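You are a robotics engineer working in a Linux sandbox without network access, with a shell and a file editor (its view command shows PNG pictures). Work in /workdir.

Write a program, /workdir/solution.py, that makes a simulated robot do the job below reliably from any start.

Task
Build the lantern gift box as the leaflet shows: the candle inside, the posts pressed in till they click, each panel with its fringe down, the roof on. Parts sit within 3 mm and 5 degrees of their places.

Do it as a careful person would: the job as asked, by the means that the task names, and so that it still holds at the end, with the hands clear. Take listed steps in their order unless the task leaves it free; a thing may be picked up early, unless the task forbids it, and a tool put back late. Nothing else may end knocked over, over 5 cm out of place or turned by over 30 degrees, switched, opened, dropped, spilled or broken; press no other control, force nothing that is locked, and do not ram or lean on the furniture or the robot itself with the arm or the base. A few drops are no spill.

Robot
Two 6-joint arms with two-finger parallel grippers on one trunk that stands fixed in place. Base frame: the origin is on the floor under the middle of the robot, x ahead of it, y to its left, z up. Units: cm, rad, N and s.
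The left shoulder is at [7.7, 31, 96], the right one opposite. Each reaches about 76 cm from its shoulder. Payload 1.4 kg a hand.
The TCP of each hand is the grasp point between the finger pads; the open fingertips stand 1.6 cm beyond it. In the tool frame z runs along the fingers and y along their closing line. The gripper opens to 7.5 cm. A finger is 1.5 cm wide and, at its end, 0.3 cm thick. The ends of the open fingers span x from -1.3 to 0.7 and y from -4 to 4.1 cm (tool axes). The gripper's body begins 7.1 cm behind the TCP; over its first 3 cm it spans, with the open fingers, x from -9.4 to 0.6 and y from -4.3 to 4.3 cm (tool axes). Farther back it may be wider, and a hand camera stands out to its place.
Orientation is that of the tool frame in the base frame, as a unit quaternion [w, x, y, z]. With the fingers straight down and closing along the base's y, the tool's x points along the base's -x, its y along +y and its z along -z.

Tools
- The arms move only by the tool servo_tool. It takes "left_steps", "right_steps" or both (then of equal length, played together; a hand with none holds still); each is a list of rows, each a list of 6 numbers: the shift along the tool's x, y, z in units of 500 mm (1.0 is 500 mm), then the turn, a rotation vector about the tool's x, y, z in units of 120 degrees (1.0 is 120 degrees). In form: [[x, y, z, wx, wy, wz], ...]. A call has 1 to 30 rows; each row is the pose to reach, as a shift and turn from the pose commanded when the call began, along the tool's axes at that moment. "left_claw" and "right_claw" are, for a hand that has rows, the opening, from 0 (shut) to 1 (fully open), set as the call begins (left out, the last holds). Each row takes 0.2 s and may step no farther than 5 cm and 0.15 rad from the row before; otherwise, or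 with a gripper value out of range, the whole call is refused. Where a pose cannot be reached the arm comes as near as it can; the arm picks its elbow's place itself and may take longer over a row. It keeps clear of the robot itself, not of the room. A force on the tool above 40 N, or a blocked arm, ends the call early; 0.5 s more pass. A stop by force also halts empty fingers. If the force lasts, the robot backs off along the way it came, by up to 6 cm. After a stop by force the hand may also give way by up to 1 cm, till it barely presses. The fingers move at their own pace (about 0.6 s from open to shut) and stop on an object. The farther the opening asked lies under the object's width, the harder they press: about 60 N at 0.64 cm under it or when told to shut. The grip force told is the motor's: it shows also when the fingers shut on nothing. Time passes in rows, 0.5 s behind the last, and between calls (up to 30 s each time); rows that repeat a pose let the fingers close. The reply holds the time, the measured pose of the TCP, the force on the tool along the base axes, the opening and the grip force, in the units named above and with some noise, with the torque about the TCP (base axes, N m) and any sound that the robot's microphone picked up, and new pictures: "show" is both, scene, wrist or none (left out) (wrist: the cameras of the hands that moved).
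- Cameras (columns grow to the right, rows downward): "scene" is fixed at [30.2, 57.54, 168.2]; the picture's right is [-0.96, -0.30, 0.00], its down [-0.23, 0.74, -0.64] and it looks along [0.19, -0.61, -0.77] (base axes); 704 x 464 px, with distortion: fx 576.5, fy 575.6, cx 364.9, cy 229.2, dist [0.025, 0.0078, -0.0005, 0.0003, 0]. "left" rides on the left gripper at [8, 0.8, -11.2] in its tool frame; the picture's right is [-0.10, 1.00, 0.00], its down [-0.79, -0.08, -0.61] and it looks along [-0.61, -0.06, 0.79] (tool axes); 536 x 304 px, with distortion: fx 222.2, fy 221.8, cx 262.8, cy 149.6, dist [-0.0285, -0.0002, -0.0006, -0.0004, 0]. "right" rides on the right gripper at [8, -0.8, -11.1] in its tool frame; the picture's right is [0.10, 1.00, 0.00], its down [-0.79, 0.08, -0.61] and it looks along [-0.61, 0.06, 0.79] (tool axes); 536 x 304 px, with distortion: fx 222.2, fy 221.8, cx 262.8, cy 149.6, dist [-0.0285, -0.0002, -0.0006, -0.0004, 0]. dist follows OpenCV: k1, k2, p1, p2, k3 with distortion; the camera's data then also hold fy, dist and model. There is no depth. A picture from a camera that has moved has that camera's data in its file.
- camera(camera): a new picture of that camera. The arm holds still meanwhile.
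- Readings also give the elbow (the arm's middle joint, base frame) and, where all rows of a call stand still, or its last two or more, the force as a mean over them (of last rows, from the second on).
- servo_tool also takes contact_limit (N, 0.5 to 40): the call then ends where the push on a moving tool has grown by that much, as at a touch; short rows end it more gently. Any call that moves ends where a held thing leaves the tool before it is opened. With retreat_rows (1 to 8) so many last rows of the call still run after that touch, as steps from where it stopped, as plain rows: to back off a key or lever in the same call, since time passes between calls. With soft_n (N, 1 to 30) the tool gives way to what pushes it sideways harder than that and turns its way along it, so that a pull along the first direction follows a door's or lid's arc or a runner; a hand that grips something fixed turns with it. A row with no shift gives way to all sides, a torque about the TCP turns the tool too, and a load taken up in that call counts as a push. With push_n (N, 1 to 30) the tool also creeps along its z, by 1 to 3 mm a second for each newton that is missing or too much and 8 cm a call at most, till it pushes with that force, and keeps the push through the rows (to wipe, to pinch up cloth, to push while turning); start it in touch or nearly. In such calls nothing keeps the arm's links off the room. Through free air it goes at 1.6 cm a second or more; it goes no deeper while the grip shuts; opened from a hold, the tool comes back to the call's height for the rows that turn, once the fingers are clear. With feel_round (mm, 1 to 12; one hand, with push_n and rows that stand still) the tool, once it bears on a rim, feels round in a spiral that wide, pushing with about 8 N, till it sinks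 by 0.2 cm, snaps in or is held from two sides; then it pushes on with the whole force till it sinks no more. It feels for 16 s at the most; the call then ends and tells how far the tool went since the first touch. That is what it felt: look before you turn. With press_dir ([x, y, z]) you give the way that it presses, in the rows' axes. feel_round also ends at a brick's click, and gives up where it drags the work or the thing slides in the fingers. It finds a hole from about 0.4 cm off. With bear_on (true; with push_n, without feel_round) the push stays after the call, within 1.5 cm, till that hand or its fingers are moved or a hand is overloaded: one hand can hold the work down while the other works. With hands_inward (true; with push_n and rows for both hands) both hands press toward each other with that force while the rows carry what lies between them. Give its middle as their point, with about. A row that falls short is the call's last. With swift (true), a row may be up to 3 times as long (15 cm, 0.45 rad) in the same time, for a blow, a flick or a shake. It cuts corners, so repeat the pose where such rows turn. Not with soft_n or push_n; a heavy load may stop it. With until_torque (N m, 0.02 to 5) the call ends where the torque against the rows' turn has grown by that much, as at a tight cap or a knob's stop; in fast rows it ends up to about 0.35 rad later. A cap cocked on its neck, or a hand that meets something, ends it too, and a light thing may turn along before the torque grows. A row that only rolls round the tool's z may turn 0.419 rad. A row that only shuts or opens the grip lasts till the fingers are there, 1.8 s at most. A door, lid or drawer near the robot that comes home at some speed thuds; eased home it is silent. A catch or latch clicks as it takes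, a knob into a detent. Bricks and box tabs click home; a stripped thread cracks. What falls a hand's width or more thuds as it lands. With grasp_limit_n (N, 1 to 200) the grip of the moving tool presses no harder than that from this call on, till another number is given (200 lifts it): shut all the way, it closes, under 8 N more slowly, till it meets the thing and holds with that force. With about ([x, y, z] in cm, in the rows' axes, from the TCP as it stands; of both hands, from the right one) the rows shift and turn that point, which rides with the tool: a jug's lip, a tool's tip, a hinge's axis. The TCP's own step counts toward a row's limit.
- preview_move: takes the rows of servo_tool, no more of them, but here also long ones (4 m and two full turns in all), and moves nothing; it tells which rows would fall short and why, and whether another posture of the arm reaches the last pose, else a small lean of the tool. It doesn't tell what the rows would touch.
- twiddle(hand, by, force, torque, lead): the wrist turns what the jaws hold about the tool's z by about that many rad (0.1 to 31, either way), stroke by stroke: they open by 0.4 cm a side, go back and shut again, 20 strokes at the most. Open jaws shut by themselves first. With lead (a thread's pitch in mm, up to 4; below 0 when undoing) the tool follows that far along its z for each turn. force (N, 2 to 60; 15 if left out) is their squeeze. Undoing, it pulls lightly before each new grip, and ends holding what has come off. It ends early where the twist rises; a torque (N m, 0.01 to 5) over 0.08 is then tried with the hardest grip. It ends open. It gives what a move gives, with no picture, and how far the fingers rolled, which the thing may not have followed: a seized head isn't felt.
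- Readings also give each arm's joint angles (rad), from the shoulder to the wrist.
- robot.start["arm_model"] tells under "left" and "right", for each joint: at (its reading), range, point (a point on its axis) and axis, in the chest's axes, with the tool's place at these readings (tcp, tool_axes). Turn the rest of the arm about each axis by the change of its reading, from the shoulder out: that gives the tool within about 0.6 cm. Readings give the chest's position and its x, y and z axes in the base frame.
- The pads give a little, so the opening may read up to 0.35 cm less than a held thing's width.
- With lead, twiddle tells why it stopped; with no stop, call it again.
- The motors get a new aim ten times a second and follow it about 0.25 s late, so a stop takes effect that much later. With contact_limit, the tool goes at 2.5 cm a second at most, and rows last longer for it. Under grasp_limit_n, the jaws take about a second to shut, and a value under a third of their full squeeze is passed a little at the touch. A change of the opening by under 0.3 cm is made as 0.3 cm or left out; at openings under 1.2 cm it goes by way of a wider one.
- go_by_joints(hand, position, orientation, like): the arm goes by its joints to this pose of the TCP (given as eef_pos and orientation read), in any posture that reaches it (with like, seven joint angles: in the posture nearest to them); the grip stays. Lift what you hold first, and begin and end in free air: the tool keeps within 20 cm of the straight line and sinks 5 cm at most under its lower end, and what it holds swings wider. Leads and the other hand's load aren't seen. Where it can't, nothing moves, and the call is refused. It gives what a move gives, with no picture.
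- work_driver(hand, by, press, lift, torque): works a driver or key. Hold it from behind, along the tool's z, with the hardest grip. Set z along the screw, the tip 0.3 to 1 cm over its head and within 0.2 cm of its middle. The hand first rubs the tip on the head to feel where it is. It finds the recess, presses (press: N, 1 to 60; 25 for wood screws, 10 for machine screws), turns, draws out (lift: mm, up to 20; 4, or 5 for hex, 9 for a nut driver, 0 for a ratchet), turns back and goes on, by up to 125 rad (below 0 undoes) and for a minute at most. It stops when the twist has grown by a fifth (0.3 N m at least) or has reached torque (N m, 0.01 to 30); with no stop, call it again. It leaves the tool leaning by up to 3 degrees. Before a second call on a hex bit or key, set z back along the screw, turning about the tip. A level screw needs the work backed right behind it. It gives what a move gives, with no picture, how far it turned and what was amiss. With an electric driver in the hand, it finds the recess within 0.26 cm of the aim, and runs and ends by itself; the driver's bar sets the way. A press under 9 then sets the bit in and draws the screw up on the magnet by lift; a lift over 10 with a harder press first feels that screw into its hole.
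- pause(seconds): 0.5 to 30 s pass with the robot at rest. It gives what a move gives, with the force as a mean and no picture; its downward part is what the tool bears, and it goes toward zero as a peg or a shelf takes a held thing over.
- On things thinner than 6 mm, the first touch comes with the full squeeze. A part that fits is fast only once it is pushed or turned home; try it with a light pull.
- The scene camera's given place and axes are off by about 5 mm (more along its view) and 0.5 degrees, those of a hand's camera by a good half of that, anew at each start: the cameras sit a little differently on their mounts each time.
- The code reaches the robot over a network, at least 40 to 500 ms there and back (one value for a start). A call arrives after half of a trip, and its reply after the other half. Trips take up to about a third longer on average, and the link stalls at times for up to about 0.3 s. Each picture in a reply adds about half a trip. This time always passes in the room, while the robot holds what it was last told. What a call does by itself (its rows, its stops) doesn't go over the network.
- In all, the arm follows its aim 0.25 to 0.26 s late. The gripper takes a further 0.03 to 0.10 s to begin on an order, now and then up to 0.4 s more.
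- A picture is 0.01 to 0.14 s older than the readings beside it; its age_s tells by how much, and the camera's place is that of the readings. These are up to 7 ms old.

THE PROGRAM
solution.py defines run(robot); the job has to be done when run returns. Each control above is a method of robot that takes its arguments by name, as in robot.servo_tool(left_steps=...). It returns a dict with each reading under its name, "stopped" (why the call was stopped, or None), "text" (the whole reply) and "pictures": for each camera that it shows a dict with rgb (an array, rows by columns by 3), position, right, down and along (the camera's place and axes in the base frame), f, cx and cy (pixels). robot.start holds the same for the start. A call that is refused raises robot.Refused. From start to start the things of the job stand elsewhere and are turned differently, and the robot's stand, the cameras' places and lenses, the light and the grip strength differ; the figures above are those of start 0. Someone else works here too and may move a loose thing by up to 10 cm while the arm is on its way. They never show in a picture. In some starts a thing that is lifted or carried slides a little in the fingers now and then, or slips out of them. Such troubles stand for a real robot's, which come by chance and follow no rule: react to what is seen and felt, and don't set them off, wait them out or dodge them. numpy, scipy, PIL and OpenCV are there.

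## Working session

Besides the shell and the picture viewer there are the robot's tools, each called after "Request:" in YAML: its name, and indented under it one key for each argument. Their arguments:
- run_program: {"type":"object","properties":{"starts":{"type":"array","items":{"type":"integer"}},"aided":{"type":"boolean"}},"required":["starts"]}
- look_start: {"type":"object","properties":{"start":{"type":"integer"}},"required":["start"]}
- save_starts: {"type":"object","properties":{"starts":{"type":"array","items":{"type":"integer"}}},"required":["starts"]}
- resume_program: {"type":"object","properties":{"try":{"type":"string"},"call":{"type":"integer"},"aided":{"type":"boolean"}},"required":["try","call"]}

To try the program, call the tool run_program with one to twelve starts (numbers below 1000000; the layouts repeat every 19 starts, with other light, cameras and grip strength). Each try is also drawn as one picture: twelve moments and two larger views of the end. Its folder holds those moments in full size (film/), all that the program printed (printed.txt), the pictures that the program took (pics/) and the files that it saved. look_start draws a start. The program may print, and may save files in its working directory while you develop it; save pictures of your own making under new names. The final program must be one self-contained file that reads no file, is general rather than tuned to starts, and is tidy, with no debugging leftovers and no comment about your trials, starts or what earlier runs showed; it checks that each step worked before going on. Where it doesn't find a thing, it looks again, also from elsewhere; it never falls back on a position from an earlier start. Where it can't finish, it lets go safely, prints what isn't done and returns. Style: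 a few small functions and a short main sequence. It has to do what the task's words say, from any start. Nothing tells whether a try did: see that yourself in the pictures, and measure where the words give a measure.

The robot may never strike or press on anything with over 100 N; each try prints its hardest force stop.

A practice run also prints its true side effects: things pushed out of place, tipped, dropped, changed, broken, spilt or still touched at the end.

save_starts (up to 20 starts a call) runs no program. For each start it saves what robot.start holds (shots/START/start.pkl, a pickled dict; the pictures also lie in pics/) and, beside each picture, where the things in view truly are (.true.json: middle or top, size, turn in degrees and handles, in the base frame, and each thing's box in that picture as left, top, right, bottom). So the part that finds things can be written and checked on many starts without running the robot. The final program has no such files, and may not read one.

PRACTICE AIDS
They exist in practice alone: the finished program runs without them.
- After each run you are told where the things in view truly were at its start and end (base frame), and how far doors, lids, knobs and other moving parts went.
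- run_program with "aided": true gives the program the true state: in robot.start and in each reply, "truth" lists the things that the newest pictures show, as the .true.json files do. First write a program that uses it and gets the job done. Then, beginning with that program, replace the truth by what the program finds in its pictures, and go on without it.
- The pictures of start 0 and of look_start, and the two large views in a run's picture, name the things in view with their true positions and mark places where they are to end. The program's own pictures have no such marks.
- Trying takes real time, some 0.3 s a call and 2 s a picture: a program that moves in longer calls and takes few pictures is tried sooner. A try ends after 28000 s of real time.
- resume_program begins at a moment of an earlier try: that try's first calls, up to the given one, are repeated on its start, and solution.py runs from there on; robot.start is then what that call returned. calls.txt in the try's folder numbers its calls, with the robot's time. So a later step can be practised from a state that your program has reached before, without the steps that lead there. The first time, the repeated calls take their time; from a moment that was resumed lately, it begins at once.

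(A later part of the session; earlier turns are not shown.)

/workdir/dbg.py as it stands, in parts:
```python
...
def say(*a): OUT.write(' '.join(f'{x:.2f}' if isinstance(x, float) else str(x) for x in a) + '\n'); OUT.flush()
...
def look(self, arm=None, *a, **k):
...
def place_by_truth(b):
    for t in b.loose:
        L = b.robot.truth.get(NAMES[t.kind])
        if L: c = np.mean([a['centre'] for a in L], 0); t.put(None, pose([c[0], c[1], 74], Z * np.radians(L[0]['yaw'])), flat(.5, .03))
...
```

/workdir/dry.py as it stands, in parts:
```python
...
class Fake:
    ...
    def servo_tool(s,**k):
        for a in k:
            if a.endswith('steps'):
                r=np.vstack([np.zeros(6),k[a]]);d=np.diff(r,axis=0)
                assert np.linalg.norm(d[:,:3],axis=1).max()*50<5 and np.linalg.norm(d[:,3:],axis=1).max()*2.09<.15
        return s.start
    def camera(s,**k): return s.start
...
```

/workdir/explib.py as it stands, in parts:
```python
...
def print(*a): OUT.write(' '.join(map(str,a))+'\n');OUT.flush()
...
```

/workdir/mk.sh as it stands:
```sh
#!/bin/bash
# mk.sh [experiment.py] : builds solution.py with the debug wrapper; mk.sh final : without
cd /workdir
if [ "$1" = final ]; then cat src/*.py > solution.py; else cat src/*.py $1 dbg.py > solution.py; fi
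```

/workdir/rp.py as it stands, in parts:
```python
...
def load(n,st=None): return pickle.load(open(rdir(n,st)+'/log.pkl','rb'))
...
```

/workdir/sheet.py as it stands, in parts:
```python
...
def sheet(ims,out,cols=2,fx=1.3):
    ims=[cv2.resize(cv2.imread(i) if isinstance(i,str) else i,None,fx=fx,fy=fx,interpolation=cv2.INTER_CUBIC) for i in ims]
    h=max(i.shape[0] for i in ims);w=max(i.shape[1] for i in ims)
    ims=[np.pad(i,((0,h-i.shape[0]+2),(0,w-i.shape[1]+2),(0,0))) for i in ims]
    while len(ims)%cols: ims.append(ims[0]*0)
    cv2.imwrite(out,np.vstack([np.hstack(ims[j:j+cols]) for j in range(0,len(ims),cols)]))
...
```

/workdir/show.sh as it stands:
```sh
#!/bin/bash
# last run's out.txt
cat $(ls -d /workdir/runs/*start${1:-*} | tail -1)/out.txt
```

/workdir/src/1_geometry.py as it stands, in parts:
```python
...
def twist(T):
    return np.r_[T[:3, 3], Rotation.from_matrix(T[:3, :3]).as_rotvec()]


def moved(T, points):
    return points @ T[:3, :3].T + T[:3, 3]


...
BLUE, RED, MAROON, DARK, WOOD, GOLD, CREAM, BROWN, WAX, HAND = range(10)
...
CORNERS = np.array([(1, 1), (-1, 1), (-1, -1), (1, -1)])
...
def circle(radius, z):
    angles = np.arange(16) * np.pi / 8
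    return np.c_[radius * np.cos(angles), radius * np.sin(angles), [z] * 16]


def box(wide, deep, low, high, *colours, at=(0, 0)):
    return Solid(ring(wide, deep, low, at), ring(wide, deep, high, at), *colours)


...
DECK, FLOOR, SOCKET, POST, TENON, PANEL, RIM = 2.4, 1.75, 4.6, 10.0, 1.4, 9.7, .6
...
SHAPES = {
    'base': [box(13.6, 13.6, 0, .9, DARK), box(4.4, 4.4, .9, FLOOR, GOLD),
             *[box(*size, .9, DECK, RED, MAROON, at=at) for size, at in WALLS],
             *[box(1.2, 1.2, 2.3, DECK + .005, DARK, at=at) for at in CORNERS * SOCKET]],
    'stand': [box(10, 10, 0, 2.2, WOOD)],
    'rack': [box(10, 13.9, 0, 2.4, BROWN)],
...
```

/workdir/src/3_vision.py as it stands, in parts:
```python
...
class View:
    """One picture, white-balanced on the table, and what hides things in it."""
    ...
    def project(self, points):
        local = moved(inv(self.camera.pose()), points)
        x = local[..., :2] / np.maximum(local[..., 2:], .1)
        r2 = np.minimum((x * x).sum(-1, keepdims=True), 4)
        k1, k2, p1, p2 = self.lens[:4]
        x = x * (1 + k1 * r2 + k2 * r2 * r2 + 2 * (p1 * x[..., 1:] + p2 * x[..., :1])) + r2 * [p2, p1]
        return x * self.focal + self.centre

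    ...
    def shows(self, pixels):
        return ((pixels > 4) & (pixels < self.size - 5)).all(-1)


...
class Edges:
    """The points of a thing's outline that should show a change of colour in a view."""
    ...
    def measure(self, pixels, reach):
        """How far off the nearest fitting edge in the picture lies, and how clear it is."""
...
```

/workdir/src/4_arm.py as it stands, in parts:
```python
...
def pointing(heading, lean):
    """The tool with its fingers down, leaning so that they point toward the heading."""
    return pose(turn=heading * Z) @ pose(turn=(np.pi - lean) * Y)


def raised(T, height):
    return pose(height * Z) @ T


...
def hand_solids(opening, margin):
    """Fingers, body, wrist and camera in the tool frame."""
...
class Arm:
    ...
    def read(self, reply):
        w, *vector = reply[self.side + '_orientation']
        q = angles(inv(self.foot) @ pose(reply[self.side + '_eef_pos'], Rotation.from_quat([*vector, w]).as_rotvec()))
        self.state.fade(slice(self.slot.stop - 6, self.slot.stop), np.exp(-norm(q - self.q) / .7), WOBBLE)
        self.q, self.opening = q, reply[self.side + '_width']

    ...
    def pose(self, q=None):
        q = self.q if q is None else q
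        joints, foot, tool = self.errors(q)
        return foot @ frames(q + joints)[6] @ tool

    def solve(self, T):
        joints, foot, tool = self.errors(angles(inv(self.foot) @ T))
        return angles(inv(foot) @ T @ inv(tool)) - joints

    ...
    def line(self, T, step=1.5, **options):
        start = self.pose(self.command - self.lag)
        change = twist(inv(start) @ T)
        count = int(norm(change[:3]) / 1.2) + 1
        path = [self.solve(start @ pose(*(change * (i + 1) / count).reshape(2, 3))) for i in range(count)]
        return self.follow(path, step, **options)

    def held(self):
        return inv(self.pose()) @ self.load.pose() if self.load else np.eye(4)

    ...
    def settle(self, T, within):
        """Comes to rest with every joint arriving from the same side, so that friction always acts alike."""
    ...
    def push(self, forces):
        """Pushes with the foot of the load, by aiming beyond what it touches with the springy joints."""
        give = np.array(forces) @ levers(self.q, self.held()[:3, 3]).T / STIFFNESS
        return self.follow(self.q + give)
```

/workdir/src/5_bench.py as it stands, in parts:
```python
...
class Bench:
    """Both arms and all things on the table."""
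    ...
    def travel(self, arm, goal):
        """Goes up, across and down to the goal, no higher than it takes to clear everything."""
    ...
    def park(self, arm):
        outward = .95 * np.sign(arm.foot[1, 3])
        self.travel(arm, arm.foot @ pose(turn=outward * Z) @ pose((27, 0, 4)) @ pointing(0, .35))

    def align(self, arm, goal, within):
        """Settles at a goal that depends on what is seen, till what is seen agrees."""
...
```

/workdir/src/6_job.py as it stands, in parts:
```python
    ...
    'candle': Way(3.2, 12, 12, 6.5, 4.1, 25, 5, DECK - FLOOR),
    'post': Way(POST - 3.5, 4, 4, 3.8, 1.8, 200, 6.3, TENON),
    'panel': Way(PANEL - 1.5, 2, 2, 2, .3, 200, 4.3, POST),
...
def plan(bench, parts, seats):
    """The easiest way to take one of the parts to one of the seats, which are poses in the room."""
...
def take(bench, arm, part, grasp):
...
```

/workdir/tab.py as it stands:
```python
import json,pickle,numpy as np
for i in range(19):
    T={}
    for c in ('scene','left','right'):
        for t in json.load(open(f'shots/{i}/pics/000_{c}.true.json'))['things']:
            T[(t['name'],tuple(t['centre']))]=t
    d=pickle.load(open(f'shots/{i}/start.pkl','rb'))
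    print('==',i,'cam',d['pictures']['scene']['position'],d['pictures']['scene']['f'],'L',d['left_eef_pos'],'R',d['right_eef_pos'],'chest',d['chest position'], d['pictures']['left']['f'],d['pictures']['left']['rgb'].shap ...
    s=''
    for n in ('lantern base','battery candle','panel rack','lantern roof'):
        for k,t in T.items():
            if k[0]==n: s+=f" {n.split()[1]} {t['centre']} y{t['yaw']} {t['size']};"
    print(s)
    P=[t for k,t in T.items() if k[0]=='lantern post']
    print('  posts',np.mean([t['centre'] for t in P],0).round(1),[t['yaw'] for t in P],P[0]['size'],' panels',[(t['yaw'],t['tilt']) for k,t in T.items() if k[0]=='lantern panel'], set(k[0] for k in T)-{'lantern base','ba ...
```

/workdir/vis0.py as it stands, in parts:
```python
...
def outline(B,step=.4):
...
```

```bash
cd /workdir; sed -i "s/'post': Way(POST - 3.5, 4, 4, 3.8, 1.8, 200, 6.3, TENON)/'post': Way(4.8, 4, 4, 3.8, 1.8, 200, 7.5, TENON)/" src/6_job.py
cat > e.py <<'EOF'
def run(robot):
    b=Bench(robot);place_by_truth(b);L,R=b.arms;rng=np.random.default_rng(1)
    for a in b.arms: b.park(a)
    b.look()
    seats=sorted([pose((*c*SOCKET,DECK)) for c in CORNERS],key=lambda s:norm((b.base.pose()@s)[:2,3]))
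    p=plan(b,b.posts,[b.base.pose()@s for s in seats]);a=p.arm;seat=inv(b.base.pose())@p.seat;part=p.part
    say('PLAN',a.side,p.cost,np.degrees(np.arccos(-p.grasp[2,2])),part.pose()[:2,3],p.seat[:2,3],'heading in seat',p.grasp[:3,0])
    s=np.sign(a.foot[1,3])
    for x,y,h,th in((30,30,-.3,.35),(32,16,-.9,.3),(36,12,.1,.4)):
        b.travel(a,pose((x,y*s,98))@pointing(h*s,th));b.look(a)
    take(b,a,part,p.grasp)
    tool=lambda x,y,h:b.base.pose()@seat@pose((x,y,h))@inv(a.held())
    rel=lambda:twist(inv(b.base.pose()@seat)@part.pose())*[1,1,1,57,57,57]
    b.travel(a,tool(0,0,3.4));b.look(a)
    b.align(a,lambda:tool(0,0,2),.1)
    for i in range(20):
        t=rng.random()*6.28;r=.08+.1*rng.random();x,y=r*np.cos(t),r*np.sin(t)
        a.settle(tool(x,y,2),.15)
        a.line(tool(x,y,1.0),step=.4);s=rel();B=b.base.pose()
        mode=i%5
        if s[2]>1.15:
            if mode<4:
                fv,fl=((12,2),(12,3.5),(8,1.5),(14,0))[mode]
                a.push([(0,0,-fv/2),(0,0,-fv),(0,0,-fv)]+[(fl*np.cos(t),fl*np.sin(t),-fv) for t in np.arange(9)*np.pi/4]+[(0,0,-fv)])
            else:
                d=-a.pose()[2,:3];r=b.robot.servo_tool(**{a.side+'_steps':[[0]*6]*3},push_n=10,feel_round=12,press_dir=d.tolist());a.read(r);a.command=a.q+a.lag;a.heard=r['text']
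            e=rel();b.look(a)
            say('ROCK',mode,s[:3],'->',e,'seen',rel(),'base moved',twist(inv(B)@b.base.pose())[[0,1,5]],'snap' in a.heard)
            if 'snap' in a.heard: break
        else: say('IN',s[:3])
        a.line(raised(a.pose(),2.6-rel()[2]));b.look(a)
EOF
./mk.sh e.py; python tab.py | head -30
```

```text
== 0 cam [ 30.2   57.54 168.2 ] 576.5 L [27.34, 44.82, 96.12] R [24.9, -47.88, 100.25] chest [0.01, -0.01, 96.0] 222.2 (304, 536, 3)
 base [44.3, 1.0, 75.2] y-176.0 [13.6, 13.6, 2.4]; candle [67.0, 26.8, 76.8] y-160.0 [4.1, 4.1, 5.6]; rack [50.8, 20.8, 75.2] y-121.0 [10.0, 13.9, 2.4]; roof [55.3, -38.9, 77.5] y16.0 [14.0, 14.0, 7.1];
  posts [ 50.3 -16.1  80.5] [-98.0, -98.0, -98.0, -98.0] [1.8, 1.8, 11.4]  panels [(-121.0, 0), (-121.0, 0), (-121.0, 0), (-121.0, 0)] {'yellow gift soap'}
== 1 cam [  2.43  59.28 200.33] 571.8 L [27.36, 44.78, 96.15] R [24.87, -47.74, 96.21] chest [0.01, -0.01, 96.01] 222.2 (304, 536, 3)
 base [47.3, 4.0, 75.2] y-139.0 [13.6, 13.6, 2.4]; candle [33.2, 13.7, 76.8] y5.0 [4.1, 4.1, 5.6]; rack [54.2, 23.6, 75.2] y-111.0 [10.0, 13.9, 2.4]; roof [48.3, -41.7, 77.5] y-37.0 [14.0, 14.0, 7.1];
  posts [ 49.7 -19.5  80.5] [-113.0, -113.0, -113.0, -113.0] [1.8, 1.8, 11.4]  panels [(-111.0, 0), (-111.0, 0), (-111.0, 0), (-111.0, 0)] {'red gift tray right inner wall', 'yellow gift soap', 'post stand'}
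== 2 cam [ 23.14  46.37 168.2 ] 621.4 L [29.33, 41.39, 96.14] R [33.03, -21.71, 96.29] chest [0.01, 0.02, 96.01] 222.2 (304, 536, 3)
 base [52.3, -7.2, 75.2] y-86.0 [13.6, 13.6, 2.4]; candle [43.7, 11.1, 76.8] y-104.0 [4.1, 4.1, 5.6]; roof [55.7, -43.5, 77.5] y-15.0 [14.0, 14.0, 7.1];
  posts [ 42.2 -25.7  80.5] [-73.0, -73.0, -73.0, -73.0] [1.8, 1.8, 11.4]  panels [(-79.0, 0), (-79.0, 0), (-79.0, 0), (-79.0, 0)] {'red gift tray right wall top', 'yellow gift soap', 'post stand', 'red gift tray right front ear', 'red gift tray right inner wall'}
== 3 cam [ 30.64  -8.09 187.64] 407.5 L [26.55, 45.52, 96.28] R [25.45, -46.95, 98.13] chest [-0.01, -0.0, 95.99] 222.2 (304, 536, 3)
 base [48.5, 5.6, 75.2] y-27.0 [13.6, 13.6, 2.4]; candle [46.8, 43.7, 76.8] y23.0 [4.1, 4.1, 5.6]; rack [59.7, 24.9, 75.2] y-109.0 [10.0, 13.9, 2.4]; roof [57.0, -40.3, 77.5] y70.0 [14.0, 14.0, 7.1];
  posts [ 52.2 -18.2  80.5] [-76.0, -76.0, -76.0, -76.0] [1.8, 1.8, 11.4]  panels [(-109.0, 0), (-109.0, 0), (-109.0, 0), (-109.0, 0)] {'yellow gift soap', 'post stand'}
== 4 cam [ 30.34 -53.42 168.74] 505.6 L [25.88, 46.73, 96.21] R [26.42, -45.95, 96.16] chest [-0.0, 0.02, 95.99] 222.2 (304, 536, 3)
 base [53.3, 7.0, 75.2] y-91.0 [13.6, 13.6, 2.4]; candle [45.0, 33.2, 76.8] y-163.0 [4.1, 4.1, 5.6]; rack [41.0, 22.9, 75.2] y-80.0 [10.0, 13.9, 2.4]; roof [54.3, -31.2, 77.5] y-178.0 [14.0, 14.0, 7.1];
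  posts [50.2 -9.5 80.5] [-115.0, -115.0, -115.0, -115.0] [1.8, 1.8, 11.4]  panels [(-80.0, 0), (-80.0, 0), (-80.0, 0), (-80.0, 0)] {'yellow gift soap'}
== 5 cam [ 30.54   5.27 181.71] 478.4 L [17.68, 53.39, 96.31] R [27.26, 1.24, 96.22] chest [0.01, 0.01, 95.99] 222.2 (304, 536, 3)
 base [62.2, 24.2, 75.2] y-20.0 [13.6, 13.6, 2.4]; candle [61.4, 47.9, 76.8] y-128.0 [4.1, 4.1, 5.6]; rack [43.7, 41.9, 75.2] y-108.0 [10.0, 13.9, 2.4]; roof [48.1, -13.7, 77.5] y-105.0 [14.0, 14.0, 7.1];
  posts [37.6 15.6 80.5] [-93.0, -93.0, -93.0, -93.0] [1.8, 1.8, 11.4]  panels [(-108.0, 0), (-108.0, 0), (-108.0, 0), (-108.0, 0)] {'post stand'}
== 6 cam [ 23.23  15.59 179.09] 338.5 L [26.6, 45.66, 96.23] R [29.65, -15.2, 102.19] chest [0.0, -0.01, 96.01] 222.2 (304, 536, 3)
 base [45.1, 3.5, 75.2] y140.0 [13.6, 13.6, 2.4]; candle [48.6, 32.2, 76.8] y41.0 [4.1, 4.1, 5.6]; rack [47.5, 20.2, 75.2] y-87.0 [10.0, 13.9, 2.4]; roof [43.9, -30.1, 77.5] y76.0 [14.0, 14.0, 7.1];
  posts [ 49.6 -14.4  80.5] [-83.0, -83.0, -83.0, -83.0] [1.8, 1.8, 11.4]  panels [(-87.0, 0), (-87.0, 0), (-87.0, 0), (-87.0, 0)] {'red gift tray right inner wall', 'yellow gift soap', 'post stand'}
== 7 cam [ 19.09  87.16 177.84] 628.0 L [32.52, 22.39, 99.45] R [28.46, -42.53, 95.96] chest [-0.0, -0.01, 96.01] 222.2 (304, 536, 3)
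 base [36.3, 10.5, 75.2] y78.0 [13.6, 13.6, 2.4]; candle [56.8, 19.4, 76.8] y104.0 [4.1, 4.1, 5.6]; rack [43.7, 26.2, 75.2] y-82.0 [10.0, 13.9, 2.4]; roof [46.0, -20.6, 77.5] y124.0 [14.0, 14.0, 7.1];
  posts [52.4 -0.2 80.5] [-70.0, -70.0, -70.0, -70.0] [1.8, 1.8, 11.4]  panels [(-82.0, 0), (-82.0, 0), (-82.0, 0), (-82.0, 0)] {'post stand'}
== 8 cam [ 25.53  70.76 155.27] 466.5 L [26.97, 45.38, 96.15] R [25.41, -47.51, 96.2] chest [0.01, -0.01, 95.99] 222.2 (304, 536, 3)
 base [44.2, 1.3, 75.2] y-114.0 [13.6, 13.6, 2.4]; candle [51.0, 45.1, 76.8] y46.0 [4.1, 4.1, 5.6]; rack [46.3, 20.2, 75.2] y-125.0 [10.0, 13.9, 2.4]; roof [45.3, -32.1, 77.5] y0.0 [14.0, 14.0, 7.1];
  posts [ 53.4 -15.2  80.5] [-87.0, -87.0, -87.0, -87.0] [1.8, 1.8, 11.4]  panels [(-125.0, 0), (-125.0, 0), (-125.0, 0), (-125.0, 0)] {'red gift tray right inner wall', 'yellow gift soap'}
== 9 cam [ 12.64 -63.37 159.31] 449.3 L [27.65, 44.37, 96.27] R [24.75, -48.51, 96.24] chest [-0.02, -0.0, 96.0] 222.2 (304, 536, 3)
 base [63.8, 5.4, 75.2] y-92.0 [13.6, 13.6, 2.4]; candle [52.0, -4.0, 76.8] y85.0 [4.1, 4.1, 5.6]; rack [44.3, 16.6, 75.2] y-102.0 [10.0, 13.9, 2.4]; roof [57.1, -39.7, 77.5] y73.0 [14.0, 14.0, 7.1];
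  posts [ 51.8 -19.8  80.5] [-104.0, -104.0, -104.0, -104.0] [1.8, 1.8, 11.4]  panels [(-102.0, 0), (-102.0, 0), (-102.0, 0), (-102.0, 0)] {'red gift tray right front ear', 'red gift tray right wall top', 'red gift tray right inner wall', 'yellow gift soap'}Exception ignored on flushing sys.stdout:
BrokenPipeError: [Errno 32] Broken pipe
```

Request:
run_program:
  starts: [6,7,8,11]
  aided: true

```text
start 6: the program ran to its end; ended at 80 s after 41 calls; force stops 0; side effects: ln post0 is still touched; picture: runs/014_start6/film.png
truly, at the start (base frame, cm): lantern base middle [45.1, 3.5, 75.2], turned 140.0 degrees; battery candle middle [48.6, 32.2, 76.8], turned 41.0 degrees; lantern panel middle [41.9, 19.9, 79.6], turned -87.0 degrees; lantern panel middle [45.6, 20.1, 79.6], turned -87.0 degrees; lantern panel middle [49.3, 20.3, 79.6], turned -87.0 degrees; lantern panel middle [53.0, 20.5, 79.6], turned -87.0 degrees; lantern roof middle [43.9, -30.1, 77.5], turned 76.0 degrees; lantern post middle [46.5, -11.9, 80.5], turned -83.0 degrees; lantern post middle [52.0, -11.3, 80.5], turned -83.0 degrees; lantern post middle [47.1, -17.5, 80.5], turned -83.0 degrees; lantern post middle [52.7, -16.8, 80.5], turned -83.0 degrees; post stand middle [49.6, -14.4, 75.1], turned -83.0 degrees; yellow gift soap middle [39.0, 71.5, 75.6], turned 0.0 degrees; panel rack middle [47.5, 20.2, 75.2], turned -87.0 degrees; red gift tray right inner wall middle [37.0, 81.7, 74.1], turned to 0.0 degrees (shut 90.0, open 0.0)
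truly, at the end (base frame, cm): lantern base middle [45.0, 3.4, 75.2], turned 140.0 degrees; battery candle middle [48.6, 32.2, 76.8], turned 41.0 degrees; lantern panel middle [41.9, 19.9, 79.6], turned -87.0 degrees; lantern panel middle [45.6, 20.1, 79.6], turned -87.0 degrees; lantern panel middle [49.3, 20.3, 79.6], turned -87.0 degrees; lantern panel middle [53.0, 20.5, 79.6], turned -87.0 degrees; lantern roof middle [43.9, -30.1, 77.5], turned 76.0 degrees; lantern post middle [38.5, 2.9, 80.7], turned -40.0 degrees; lantern post middle [51.9, -11.3, 80.5], turned -83.0 degrees; lantern post middle [47.1, -17.5, 80.5], turned -83.0 degrees; lantern post middle [52.6, -16.8, 80.5], turned -83.0 degrees; panel rack middle [47.5, 20.2, 75.2], turned -87.0 degrees; post stand middle [49.5, -14.4, 75.1], turned -83.0 degrees; yellow gift soap middle [39.0, 71.5, 75.6], turned 0.0 degrees; leaflet middle [76.9, 4.1, 87.3], turned -89.0 degrees; red gift tray right inner wall middle [37.0, 81.7, 74.1], turned to 0.0 degrees (shut 90.0, open 0.0)
truly, parts that move: red gift tray right inner wall turns from 90 (shut) to 0 (open) degrees: 0 at the start, 0 to 0 on the way, 0 at the end; red gift tray right front ear turns from 90 (shut) to 0 (open) degrees: 0 at the start, 0 to 0 on the way, 0 at the end; red gift tray right wall top turns from 90 (shut) to 0 (open) degrees: 0 at the start, 0 to 0 on the way, 0 at the end

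start 7: the program ran to its end; ended at 107 s after 54 calls; force stops 0; side effects: ln post2 is still touched; picture: runs/014_start7/film.png
truly, at the start (base frame, cm): lantern base middle [36.3, 10.5, 75.2], turned 78.0 degrees; battery candle middle [56.8, 19.4, 76.8], turned 104.0 degrees; lantern panel middle [38.2, 25.4, 79.6], turned -82.0 degrees; lantern panel middle [41.9, 25.9, 79.6], turned -82.0 degrees; lantern panel middle [45.6, 26.4, 79.6], turned -82.0 degrees; lantern panel middle [49.2, 27.0, 79.6], turned -82.0 degrees; lantern roof middle [46.0, -20.6, 77.5], turned 124.0 degrees; lantern post middle [48.9, 1.5, 80.5], turned -70.0 degrees; lantern post middle [54.1, 3.4, 80.5], turned -70.0 degrees; lantern post middle [50.8, -3.7, 80.5], turned -70.0 degrees; lantern post middle [56.0, -1.9, 80.5], turned -70.0 degrees; panel rack middle [43.7, 26.2, 75.2], turned -82.0 degrees; post stand middle [52.5, -0.2, 75.1], turned -70.0 degrees
truly, at the end (base frame, cm): lantern base middle [35.7, 9.7, 75.2], turned 80.0 degrees; battery candle middle [56.8, 19.4, 76.8], turned 104.0 degrees; lantern panel middle [38.2, 25.4, 79.6], turned -82.0 degrees; lantern panel middle [41.9, 25.9, 79.6], turned -82.0 degrees; lantern panel middle [45.6, 26.4, 79.6], turned -82.0 degrees; lantern panel middle [49.2, 27.0, 79.6], turned -82.0 degrees; lantern roof middle [46.0, -20.6, 77.5], turned 124.0 degrees; lantern post middle [48.8, 1.5, 80.5], turned -71.0 degrees; lantern post middle [54.1, 3.4, 80.5], turned -71.0 degrees; lantern post middle [30.3, 6.0, 80.8], turned -11.0 degrees; lantern post middle [55.9, -1.9, 80.5], turned -71.0 degrees; post stand middle [52.3, -0.2, 75.1], turned -71.0 degrees; panel rack middle [43.7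, 26.2, 75.2], turned -82.0 degrees

start 8: the program ran to its end; ended at 99 s after 54 calls; force stops 0; side effects: ln post0 is still touched; picture: runs/014_start8/film.png
truly, at the start (base frame, cm): lantern base middle [44.2, 1.3, 75.2], turned -114.0 degrees; battery candle middle [51.0, 45.1, 76.8], turned 46.0 degrees; lantern panel middle [41.8, 23.4, 79.6], turned -125.0 degrees; lantern panel middle [44.8, 21.3, 79.6], turned -125.0 degrees; lantern panel middle [47.9, 19.1, 79.6], turned -125.0 degrees; lantern panel middle [50.9, 17.0, 79.6], turned -125.0 degrees; lantern roof middle [45.3, -32.1, 77.5], turned 0.0 degrees; lantern post middle [50.4, -12.5, 80.5], turned -87.0 degrees; lantern post middle [56.0, -12.2, 80.5], turned -87.0 degrees; lantern post middle [50.7, -18.1, 80.5], turned -87.0 degrees; lantern post middle [56.3, -17.8, 80.5], turned -87.0 degrees; yellow gift soap middle [39.0, 71.5, 75.6], turned 0.0 degrees; panel rack middle [46.3, 20.2, 75.2], turned -125.0 degrees; red gift tray right inner wall middle [37.0, 81.7, 74.1], turned to 0.0 degrees (shut 90.0, open 0.0)
truly, at the end (base frame, cm): lantern base middle [44.0, 1.1, 75.2], turned -114.0 degrees; battery candle middle [51.0, 45.1, 76.8], turned 46.0 degrees; lantern panel middle [41.8, 23.4, 79.6], turned -125.0 degrees; lantern panel middle [44.8, 21.3, 79.6], turned -125.0 degrees; lantern panel middle [47.9, 19.1, 79.6], turned -125.0 degrees; lantern panel middle [50.9, 17.0, 79.6], turned -125.0 degrees; lantern roof middle [45.3, -32.1, 77.5], turned 0.0 degrees; lantern post middle [38.0, -1.2, 80.7], turned -24.0 degrees; lantern post middle [55.8, -12.2, 80.5], turned -86.0 degrees; lantern post middle [56.2, -17.8, 80.5], turned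 -86.0 degrees; post stand middle [53.2, -15.2, 75.1], turned -86.0 degrees; panel rack middle [46.3, 20.2, 75.2], turned -125.0 degrees; yellow gift soap middle [39.0, 71.5, 75.6], turned 0.0 degrees; leaflet middle [79.7, 2.9, 87.3], turned -98.0 degrees; red gift tray right inner wall middle [37.0, 81.7, 74.1], turned to 0.0 degrees (shut 90.0, open 0.0); red gift tray right front ear middle [27.4, 87.0, 74.1], turned to 0.0 degrees (shut 90.0, open 0.0)
truly, parts that move: red gift tray right inner wall turns from 90 (shut) to 0 (open) degrees: 0 at the start, 0 to 0 on the way, 0 at the end; red gift tray right front ear turns from 90 (shut) to 0 (open) degrees: 0 at the start, 0 to 0 on the way, 0 at the end; red gift tray right wall top turns from 90 (shut) to 0 (open) degrees: 0 at the start, 0 to 0 on the way, 0 at the end

start 11: the program ran to its end; ended at 112 s after 60 calls; force stops 0; side effects: ln post2 is still touched; picture: runs/014_start11/film.png
truly, at the start (base frame, cm): lantern base middle [54.2, 4.1, 75.2], turned -51.0 degrees; battery candle middle [47.8, 47.0, 76.8], turned 62.0 degrees; lantern panel middle [40.3, 21.3, 79.6], turned -68.0 degrees; lantern panel middle [43.7, 22.7, 79.6], turned -68.0 degrees; lantern panel middle [47.1, 24.1, 79.6], turned -68.0 degrees; lantern panel middle [50.6, 25.4, 79.6], turned -68.0 degrees; lantern roof middle [57.5, -36.6, 77.5], turned 99.0 degrees; lantern post middle [49.6, -10.6, 80.5], turned -98.0 degrees; lantern post middle [55.1, -11.3, 80.5], turned -98.0 degrees; lantern post middle [48.8, -16.1, 80.5], turned -98.0 degrees; lantern post middle [54.4, -16.9, 80.5], turned -98.0 degrees; post stand middle [52.0, -13.7, 75.1], turned -98.0 degrees; yellow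 gift soap middle [39.0, 71.5, 75.6], turned 0.0 degrees; panel rack middle [45.4, 23.4, 75.2], turned -68.0 degrees; red gift tray right inner wall middle [37.0, 81.7, 74.1], turned to 0.0 degrees (shut 90.0, open 0.0)
truly, at the end (base frame, cm): lantern base middle [54.0, 4.0, 75.3], turned -50.0 degrees; battery candle middle [47.8, 47.0, 76.8], turned 62.0 degrees; lantern panel middle [40.3, 21.3, 79.6], turned -68.0 degrees; lantern panel middle [43.7, 22.7, 79.6], turned -68.0 degrees; lantern panel middle [47.1, 24.1, 79.6], turned -68.0 degrees; lantern panel middle [50.6, 25.4, 79.6], turned -68.0 degrees; lantern roof middle [57.5, -36.6, 77.5], turned 99.0 degrees; lantern post middle [49.5, -10.6, 80.5], turned -98.0 degrees; lantern post middle [55.0, -11.4, 80.5], turned -98.0 degrees; lantern post middle [47.5, 4.5, 80.7], turned -51.0 degrees; lantern post middle [54.2, -16.9, 80.5], turned -98.0 degrees; post stand middle [51.9, -13.8, 75.1], turned -98.0 degrees; panel rack middle [45.4, 23.4, 75.2], turned -68.0 degrees; leaflet middle [80.8, -8.4, 87.3], turned -89.0 degrees; yellow gift soap middle [39.0, 71.5, 75.6], turned 0.0 degrees; red gift tray right inner wall middle [37.0, 81.7, 74.1], turned to 0.0 degrees (shut 90.0, open 0.0)
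truly, parts that move: red gift tray right inner wall turns from 90 (shut) to 0 (open) degrees: 0 at the start, 0 to 0 on the way, 0 at the end; red gift tray right front ear turns from 90 (shut) to 0 (open) degrees: 0 at the start, 0 to 0 on the way, 0 at the end; red gift tray right wall top turns from 90 (shut) to 0 (open) degrees: 0 at the start, 0 to 0 on the way, 0 at the end
```

```bash
cd /workdir; for s in 6 7 8 11; do echo == $s; ./show.sh $s | grep -v settle | cut -c1-200 | tail -n +5; done
```

```text
== 6
  look 9 r ba0.85 st0.95 ra0.98 ro0.85
  look 12 r ba0.93 st0.96 ra0.99 ro0.99
  look 14 r ba0.92 st0.95 ra0.97 ro0.97
  look 16 r ba0.87 st0.96 ra0.98 ro0.79
  took post 1.71 [-0.06  0.09 -0.02 -0.04 -0.09 -0.14]
  look 20 r ba0.88 st0.92 ra1.00 po0.90 held [-0.01 -0.   -0.02 -0.   -0.11 -0.01]
  look 24 r ba0.85 st0.95 po0.96 held [-0.01 -0.   -0.03 -0.02  0.38 -0.01]
  look 28 r ba0.85 st0.87 po0.95 held [-0.02 -0.   -0.03  0.    0.51 -0.01]
ROCK 0 [-0.18  0.06  1.49] -> [-0.29 -0.03  1.32  0.14  1.06  0.67] seen [-0.19  0.05  1.53  0.09  0.88  0.55] base moved [0.02 0.01 0.  ] False
  look 30 r ba0.85 st0.92 po0.90 held [-0.02 -0.   -0.01 -0.    0.3  -0.  ]
  look 35 r ba0.85 st0.94 po0.95 held [-0.02 -0.   -0.    0.01  0.32 -0.  ]
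ROCK 1 [0.03 0.18 1.56] -> [-0.18  0.02  1.34  0.47  0.22  0.28] seen [0.06 0.16 1.56 0.59 0.11 0.14] base moved [0.02 0.02 0.  ] False
  look 37 r ba0.84 st0.88 po0.92 held [-0.01 -0.    0.01 -0.01  0.29  0.01]
   ! 40 None {'heard': 'snap'}
  look 41 r ba0.84 st1.00 po0.74 held [-0.02 -0.   -0.01  0.02  0.22 -0.02]
ROCK 2 [-0.14 -0.08  1.45] -> [-0.04 -0.5   0.16 -1.8   0.45  0.37] seen [-0.01 -0.33  0.21 -1.75  0.27  0.22] base moved [0.02 0.04 0.  ] True
calls 42 clock 80.20 cpu 6.19
== 7
  look 9 r ba0.70 st0.88 ra0.97 ro0.74 ca0.65
  look 12 r ba0.98 st0.87 ra0.93 ca0.64
  look 14 r ba0.94 st0.88 ra0.93 ca0.59
  look 16 r ba0.88 st0.95 ra0.94 ro0.96 ca0.42
  took post 1.73 [ 0.19  0.07  0.07 -0.07  0.15  0.22]
  look 20 r ba0.74 st0.72 ra0.97 ca0.37 po0.92 held [-0.06 -0.   -0.02  0.03 -0.61 -0.03]
  look 24 r ba0.74 st0.63 ra0.95 ca0.41 po0.96 held [-0.07 -0.   -0.04 -0.01 -0.29 -0.01]
  look 26 r ba0.74 st0.67 ra0.98 ca0.28 po0.93 held [-0.08 -0.   -0.04 -0.04  0.02  0.  ]
  look 30 r ba0.74 st0.76 ra0.88 ca0.29 po0.96 held [-0.06 -0.   -0.06 -0.02  0.06 -0.01]
ROCK 0 [-0.16 -0.03  1.16] -> [-0.43 -0.66 -0.   -1.66  0.64 -0.04] seen [-0.01 -0.15  0.24 -1.44  0.46 -0.94] base moved [-0.4   0.34  0.01] False
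  look 32 r ba0.73 st0.76 ra0.95 ca0.42 po0.85 held [-0.09 -0.   -0.07 -0.04 -0.21 -0.  ]
  look 36 r ba0.68 st0.67 ra0.96 ca0.43 po0.96 held [-0.09 -0.   -0.07 -0.03 -0.21 -0.  ]
ROCK 1 [0.1  0.15 1.49] -> [-0.22  0.06  1.32 -0.27  1.23  0.41] seen [ 0.06  0.22  1.57 -0.01  1.02  0.16] base moved [-0.02  0.03  0.  ] False
  look 38 r ba0.54 st0.76 ra0.89 ca0.51 po0.96 held [-0.09 -0.   -0.06 -0.01 -0.25 -0.02]
  look 42 r ba0.77 st0.79 ra0.98 ca0.41 po0.96 held [-0.09 -0.   -0.06 -0.   -0.24 -0.03]
ROCK 2 [-0.04  0.06  1.7 ] -> [-0.19 -0.03  1.63 -0.44  0.45  0.27] seen [-0.24  0.08  1.54 -0.48  0.48  0.05] base moved [-0.02  0.    0.  ] False
  look 44 r ba0.75 st0.71 ra0.98 ca0.42 po0.96 held [-0.09 -0.   -0.06  0.01 -0.32 -0.04]
  look 48 r ba0.73 st0.82 ra0.98 ca0.23 po0.92 held [-0.1  -0.   -0.05  0.   -0.38 -0.04]
ROCK 3 [0.   0.01 1.49] -> [-0.26 -0.22  1.26 -0.38  0.61  0.2 ] seen [-0.08  0.09  1.53 -0.15  0.48  0.05] base moved [-0.3   0.19  0.  ] False
  look 50 r ba0.62 st0.75 ra0.99 ca0.47 po0.83 held [-0.1  -0.   -0.05 -0.01 -0.37 -0.03]
   ! 53 stopped in row 3 (right hand): it sank and bears again, or is held from two sides; the commanded pose is now the measured one {'the right tool went since the first touch': [0.05, -0.27, -1.3],
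  look 54 r ba0.69 st0.74 ra0.97 ca0.39 po0.96 held [-0.09 -0.   -0.05 -0.03 -0.27 -0.  ]
ROCK 4 [-0.1  -0.19  1.55] -> [-0.05 -0.39  0.32  0.45  0.31 -0.3 ] seen [-0.01 -0.26  0.23  0.26  0.32 -0.26] base moved [-0.05  0.02 -0.  ] True
calls 55 clock 107.20 cpu 10.43
== 8
  look 9 r ba0.89 st0.96 ra0.98 ro0.70
  look 12 r ba0.95 st0.93 ra0.95 ro0.94
  look 14 r ba0.94 st0.92 ra0.94 ro0.90
  look 16 r ba0.75 st0.97 ra1.00 ro0.81
  took post 1.72 [ 0.06 -0.03  0.06  0.03  0.25 -0.03]
  look 20 r ba0.87 po0.87 held [ 0.01 -0.   -0.    0.02  0.28 -0.02]
  look 23 r ba0.84 po0.93 held [ 0.01 -0.    0.01 -0.02  0.15 -0.02]
  look 28 r ba0.83 po0.89 held [ 0.01 -0.    0.01 -0.05  0.07 -0.02]
  look 32 r ba0.82 po0.86 held [ 0.01 -0.    0.   -0.06  0.05 -0.03]
ROCK 0 [-0.19 -0.05  1.44] -> [-0.39 -0.11  1.25 -0.06  0.37  0.35] seen [-0.18 -0.08  1.43 -0.01  0.2   0.09] base moved [ 0.02 -0.03 -0.  ] False
  look 34 r ba0.80 po0.91 held [ 0.02 -0.    0.02 -0.05 -0.   -0.03]
  look 38 r ba0.85 st0.12 po0.93 held [ 0.02 -0.    0.02 -0.03 -0.1  -0.04]
ROCK 1 [0.15 0.09 1.45] -> [ 0.05  0.05  1.28 -0.35  0.18  0.59] seen [ 0.14  0.12  1.46 -0.22 -0.02  0.59] base moved [ 0.02 -0.02  0.  ] False
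  look 40 r ba0.82 po0.96 held [ 0.03 -0.    0.03 -0.05 -0.32 -0.03]
  look 44 r ba0.82 st0.31 po0.92 held [ 0.04 -0.    0.03 -0.06 -0.49 -0.03]
ROCK 2 [-0.12  0.19  1.43] -> [-0.18  0.14  1.37 -0.1   0.09  0.14] seen [-0.02  0.14  1.47  0.13  0.05  0.05] base moved [-0.01 -0.03  0.  ] False
  look 46 r ba0.84 st0.38 po0.88 held [ 0.03 -0.    0.04 -0.06 -0.48 -0.03]
IN [-0.06 -0.05  0.96]
  look 50 r ba0.86 po0.96 held [ 0.04 -0.    0.05 -0.11 -0.55 -0.03]
   ! 53 stopped in row 3 (right hand): it sank and bears again, or is held from two sides; the commanded pose is now the measured one {'the right tool went since the first touch': [-0.02, -0.42, -1.38
  look 54 r ba0.80 po0.92 held [ 0.05 -0.    0.05 -0.12 -0.68 -0.01]
ROCK 4 [-0.07 -0.02  1.38] -> [-0.05 -0.31  0.1   0.59  0.28  0.02] seen [-0.   -0.16  0.12  0.76  0.28  0.12] base moved [ 0.03 -0.01 -0.  ] True
calls 55 clock 98.90 cpu 6.78
== 11
  look 9 r ba0.95 st0.98 ra0.98 ro0.69
  look 12 r ba0.93 st0.92 ro0.76
  look 15 r ba0.91 st0.96 ro0.75
  look 17 r ba0.88 st0.95 ro0.62
  took post 1.71 [ 0.04  0.05  0.09  0.23 -0.05 -0.17]
  look 21 r ba0.94 ra0.96 po0.66 held [ 0.4   0.    0.05 -0.27  0.84  0.62]
  look 26 r ba0.92 ra0.98 po0.81 held [-0.16  0.02 -0.1   0.    1.24  0.36]
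  look 31 r ba0.89 ra0.97 po0.85 held [-0.18  0.02 -0.08 -0.31  1.34  0.05]
  look 36 r ba0.89 ra0.97 po0.78 held [-0.19  0.02 -0.07 -0.32  1.42 -0.03]
  look 38 r ba0.89 ra0.97 po0.88 held [-0.19  0.02 -0.07 -0.38  1.43 -0.1 ]
  look 42 r ba0.84 ra0.97 po0.83 held [-0.19  0.05 -0.07 -0.28  1.42 -0.01]
ROCK 0 [-0.17  0.08  1.56] -> [-0.5  -0.2   1.28 -0.17  1.04  0.4 ] seen [-0.14  0.09  1.57  0.11  0.88 -0.03] base moved [-0.36 -0.22  0.01] False
  look 44 r ba0.68 ra0.97 po0.88 held [-0.19  0.04 -0.07 -0.28  1.39 -0.  ]
  look 48 r ba0.87 ra0.94 po0.88 held [-0.19  0.04 -0.02 -0.26  1.42 -0.01]
ROCK 1 [0.1  0.2  1.67] -> [-0.18 -0.1   1.38  0.1   0.79  0.42] seen [0.02 0.33 1.61 0.38 0.72 0.16] base moved [-0.12 -0.2   0.  ] False
  look 50 r ba0.66 ra0.95 po0.78 held [-0.2   0.03 -0.01 -0.26  1.42 -0.02]
  look 54 r ba0.89 ra0.97 po0.84 held [-0.21  0.03  0.01 -0.28  1.45 -0.05]
ROCK 2 [-0.04  0.08  1.65] -> [-0.15 -0.04  1.5  -0.28  1.21  0.63] seen [-0.14  0.26  1.61 -0.22  1.23  0.66] base moved [-0.06 -0.18 -0.  ] False
  look 56 r ba0.91 ra0.98 po0.86 held [-0.21  0.03  0.05 -0.36  1.45 -0.14]
   ! 59 None {'heard': 'snap'}
  look 60 r ba0.89 st0.73 ra0.96 po0.95 held [-0.23  0.02  0.05 -0.35  1.42 -0.26]
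ROCK 3 [ 0.08 -0.15  1.52] -> [-0.19 -0.97 -0.09 -1.74  0.79  0.59] seen [-0.03 -0.24  0.18 -1.55  0.59 -0.41] base moved [-0.24 -0.59  0.02] True
calls 61 clock 111.60 cpu 8.81
```

```bash
cd /workdir; grep PLAN runs/014*/out.txt; cat rp.py; cat sheet.py; python - <<'EOF'
import cv2,numpy as np
ims=[]
for f in ['runs/014_start6/o030.jpg','runs/014_start8/o034.jpg']:
    ims.append(cv2.imread(f))
print(ims[0].shape)
cv2.imwrite('v/a.png',np.vstack(ims))
EOF
```

```text
runs/014_start11/out.txt:PLAN right 0.29 25.00 [ 48.78 -16.02] [47.77  4.84] heading in seat [-0.   -0.91 -0.42]
runs/014_start6/out.txt:PLAN right 0.10 10.00 [ 46.42 -11.77] [38.54  2.99] heading in seat [-0.   -0.98 -0.17]
runs/014_start7/out.txt:PLAN right 0.21 20.00 [50.72 -3.65] [30.75  6.95] heading in seat [-0.   -0.94 -0.34]
runs/014_start8/out.txt:PLAN right 0.11 10.00 [ 50.31 -12.38] [38.01 -1.03] heading in seat [-0.   -0.98 -0.17]
import glob,pickle,sys
for f in sorted(glob.glob('/workdir/src/*.py')): exec(open(f).read())
np.set_printoptions(precision=2,suppress=True,linewidth=200)
from sheet import sheet
def rdir(n,st=None): return sorted(glob.glob(f'/workdir/runs/{n:03d}_start'+('*' if st is None else str(st))))[0]
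def load(n,st=None): return pickle.load(open(rdir(n,st)+'/log.pkl','rb'))
def tool(r,s):
    w,*v=r[s+'_orientation'];return pose(r[s+'_eef_pos'],Rotation.from_quat([*v,w]).as_rotvec())
def lags(C,s):
    foot=pose((6,30 if s=='left' else -30,96));T=tool(C[0][2],s)
    for i,(n,k,r) in enumerate(C):
        if s+'_steps' in k:
            T=T@pose(*(np.array(k[s+'_steps'][-1])*ROW_UNITS).reshape(2,3));q=angles(inv(foot)@tool(r,s));c=angles(inv(foot)@T)
            print(i,len(k[s+'_steps']),'q',(q*1000).round(),'lag',((c-q)*1000).round(),r[s+'_ft_force'])
import cv2,numpy as np,sys
def sheet(ims,out,cols=2,fx=1.3):
    ims=[cv2.resize(cv2.imread(i) if isinstance(i,str) else i,None,fx=fx,fy=fx,interpolation=cv2.INTER_CUBIC) for i in ims]
    h=max(i.shape[0] for i in ims);w=max(i.shape[1] for i in ims)
    ims=[np.pad(i,((0,h-i.shape[0]+2),(0,w-i.shape[1]+2),(0,0))) for i in ims]
    while len(ims)%cols: ims.append(ims[0]*0)
    cv2.imwrite(out,np.vstack([np.hstack(ims[j:j+cols]) for j in range(0,len(ims),cols)]))
if __name__=='__main__': sheet(sys.argv[4:],sys.argv[1],int(sys.argv[2]),float(sys.argv[3]))
(456, 804, 3)
```

View /workdir/v/a.png

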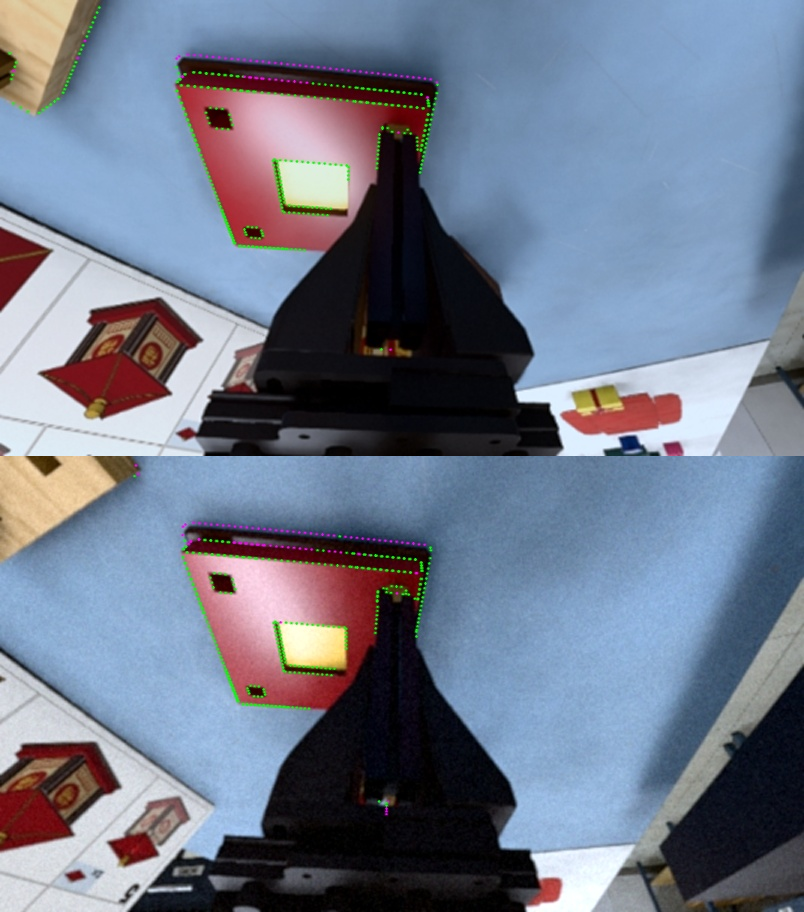

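```bash
cd /workdir; cat > ba.py <<'EOF'
# shape bundle adjustment: free pose per picture, shared dimensions
exec(open('rp.py').read())
class Cam:
    def __init__(s,T): s.T=T
    def pose(s): return s.T
class Obj:
    def __init__(s,solids,T): s.T=T;s.set(solids)
    def set(s,solids): s.solids=solids;s.outline=np.vstack([x.outline for x in solids])
    def pose(s): return s.T
def shots(runs,wrist=True):
    for d in runs:
        C,S,_=pickle.load(open(d+'/log.pkl','rb'))
        for n,cam,hands,things in S:
            name,pic=list(C[n][2]['pictures'].items())[0]
            if (name!='scene')!=wrist: continue
            yield d,n,View(pic,Cam(cam),[(hand_solids(o,.4),T) for o,T in hands]),things
def adjust(data,shape,p,free_,prior=(3,3,3,.3,.3,.3),rounds=6,minpts=60):
    # data: list of (view, others, T)
    p=dict(p);objs=[Obj(shape(**p),T.copy()) for v,o,T in data];acc=[np.zeros(6) for _ in data];W0=np.diag(1/np.square(prior))
    for it in range(rounds):
        base=shape(**p);O=np.vstack([s.outline for s in base])[:,:3];D=[]
        for k in free_:
            for eps in(1e-5,-1e-5):
                o=np.vstack([s.outline for s in shape(**{**p,k:p[k]+eps})])[:,:3]
                if o.shape==O.shape: D.append((o-O)/eps);break
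        D=np.array(D);H=np.eye(len(free_))*10;g=np.zeros(len(free_));keep=[];hits=[]
        for (v,others,_),ob,a in zip(data,objs,acc):
            ob.set(base);e=Edges(v,ob,v.blinds+others+[(base,ob.T)])
            if len(e.index)<minpts: keep.append(None);continue
            P=O[e.index];u=v.project(moved(ob.T,P));reach=4 if it<2 else 2.5;off,cl=e.measure(u,reach)
            S=np.stack([((v.project(moved(ob.T,P+1e-3*x))-u)*e.normal).sum(1)*1e3 for x in np.eye(3)],1)
            A=np.c_[S,np.cross(P,S)];B=np.einsum('ni,kni->nk',S,D[:,e.index]);w=cl/(1+(off/(.3*reach))**2)*e.sure
            AA=inv(A.T*w@A+W0);AB=A.T*w@B;ga=A.T*w@off-W0@a
            H+=B.T*w@B-AB.T@AA@AB;g+=B.T*w@off-AB.T@AA@ga;keep.append((AA,AB,ga));hits.append(((abs(off)<.7)&(cl>.3))[e.sure].mean() if e.sure.any() else 0)
        d=np.linalg.solve(H,g) if it else g*0
        for k,x in zip(free_,d): p[k]+=x
        for ob,k,a in zip(objs,keep,acc):
            if k: x=k[0]@(k[2]-k[1]@d);ob.T=ob.T@pose(x[:3],x[3:]);a+=x
    print(len(hits),'hit %.3f'%np.mean(hits),{k:round(float(p[k]),3) for k in free_},'sd',np.sqrt(np.diag(inv(H))).round(3))
    return p,objs
def gather(runs,kind,near=35,test=lambda t:True,step=1):
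    out=[]
    for d,n,v,things in list(shots(runs))[::step]:
        for i,t in enumerate(things):
            T=t[1]
            if t[0]==kind and test(t) and norm(T[:3,3]-v.camera.T[:3,3])<near and v.shows(v.project(T[:3,3])):
                out.append((v,[(SHAPES[o[0]],o[1]) for j,o in enumerate(things) if j!=i],T));v.tag=(d,n)
    return out
def draw(v,others,ob,fx=3,pad=25):
    e=Edges(v,ob,v.blinds+others+[(ob.solids,ob.T)]);u=v.project(moved(ob.T,ob.outline[e.index,:3]));off,cl=e.measure(u,2)
    im=cv2.resize(np.clip(v.image[...,::-1]**.7*255,0,255).astype(np.uint8),None,fx=fx,fy=fx,interpolation=cv2.INTER_CUBIC)
    for a,ok in zip(u,(abs(off)<.7)&(cl>.3)): cv2.circle(im,tuple((((a+.5)*fx-.5)*16).astype(int)),13,(0,255,0) if ok else(255,0,255),-1,cv2.LINE_AA,4)
    lo=np.maximum(u.min(0)-pad,0).astype(int)*fx;hi=(u.max(0)+pad).astype(int)*fx
    return np.ascontiguousarray(im[lo[1]:hi[1],lo[0]:hi[0]][::-1,::-1])
EOF
cat > a.py <<'EOF'
exec(open('ba.py').read())
def base(pw,pl,ph,tw,rw,fl,so,ss,deck):
    W=[(((tw-rw)/2,tw),(s*(tw+rw)/4,0)) for s in(1,-1)]+[((tw,(tw-rw)/2),(0,s*(tw+rw)/4)) for s in(1,-1)]
    return [box(pw,pw,pl,ph,DARK),box(rw,rw,ph,fl,GOLD),*[box(*z,ph,deck,RED,MAROON,at=at) for z,at in W],*[box(ss,ss,deck-.1,deck+.005,DARK,at=at) for at in CORNERS*so]]
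p0=dict(pw=13.6,pl=0,ph=.9,tw=12.6,rw=4.4,fl=1.75,so=4.6,ss=1.2,deck=2.4)
for d in sorted(glob.glob('runs/014*'))+['runs/011_start10']+sorted(glob.glob('runs/010*')):
    try: data=gather([d],'base')[:25]
    except Exception as x: print(d,x);continue
    print(d,end=' ');p,objs=adjust(data,base,p0,['pw','pl','ph','tw','rw','fl','ss'])
    if '014' in d: cv2.imwrite('v/b%s.png'%d[-1],draw(*data[5][:2],objs[5]))
sheet(['v/b6.png','v/b7.png'],'v/a.png',2,1)
EOF
time python a.py
```

```text
runs/014_start11 15 hit 0.932 {'pw': 13.579, 'pl': -0.185, 'ph': 0.953, 'tw': 12.558, 'rw': 4.341, 'fl': 1.659, 'ss': 1.238} sd [0.02 0.01 0.01 0.01 0.01 0.01 0.01]
runs/014_start6 10 hit 0.951 {'pw': 13.582, 'pl': 0.337, 'ph': 0.984, 'tw': 12.574, 'rw': 4.347, 'fl': 1.668, 'ss': 1.221} sd [0.02 0.02 0.01 0.01 0.01 0.01 0.01]
runs/014_start7 12 hit 0.863 {'pw': 13.583, 'pl': 0.311, 'ph': 0.974, 'tw': 12.561, 'rw': 4.344, 'fl': 1.631, 'ss': 1.234} sd [0.02 0.01 0.01 0.01 0.01 0.01 0.01]
runs/014_start8 14 hit 0.912 {'pw': 13.575, 'pl': 0.316, 'ph': 0.982, 'tw': 12.554, 'rw': 4.355, 'fl': 1.642, 'ss': 1.229} sd [0.02 0.02 0.01 0.01 0.01 0.01 0.01]
runs/011_start10 25 hit 0.888 {'pw': 13.575, 'pl': 0.328, 'ph': 0.983, 'tw': 12.561, 'rw': 4.325, 'fl': 1.605, 'ss': 1.205} sd [0.01 0.02 0.01 0.01 0.01 0.02 0.01]
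runs/010_start0 not enough values to unpack (expected 3, got 2)
runs/010_start10 not enough values to unpack (expected 3, got 2)
runs/010_start4 not enough values to unpack (expected 3, got 2)
real	0m12.714s
user	0m12.173s
sys	0m0.590s
```

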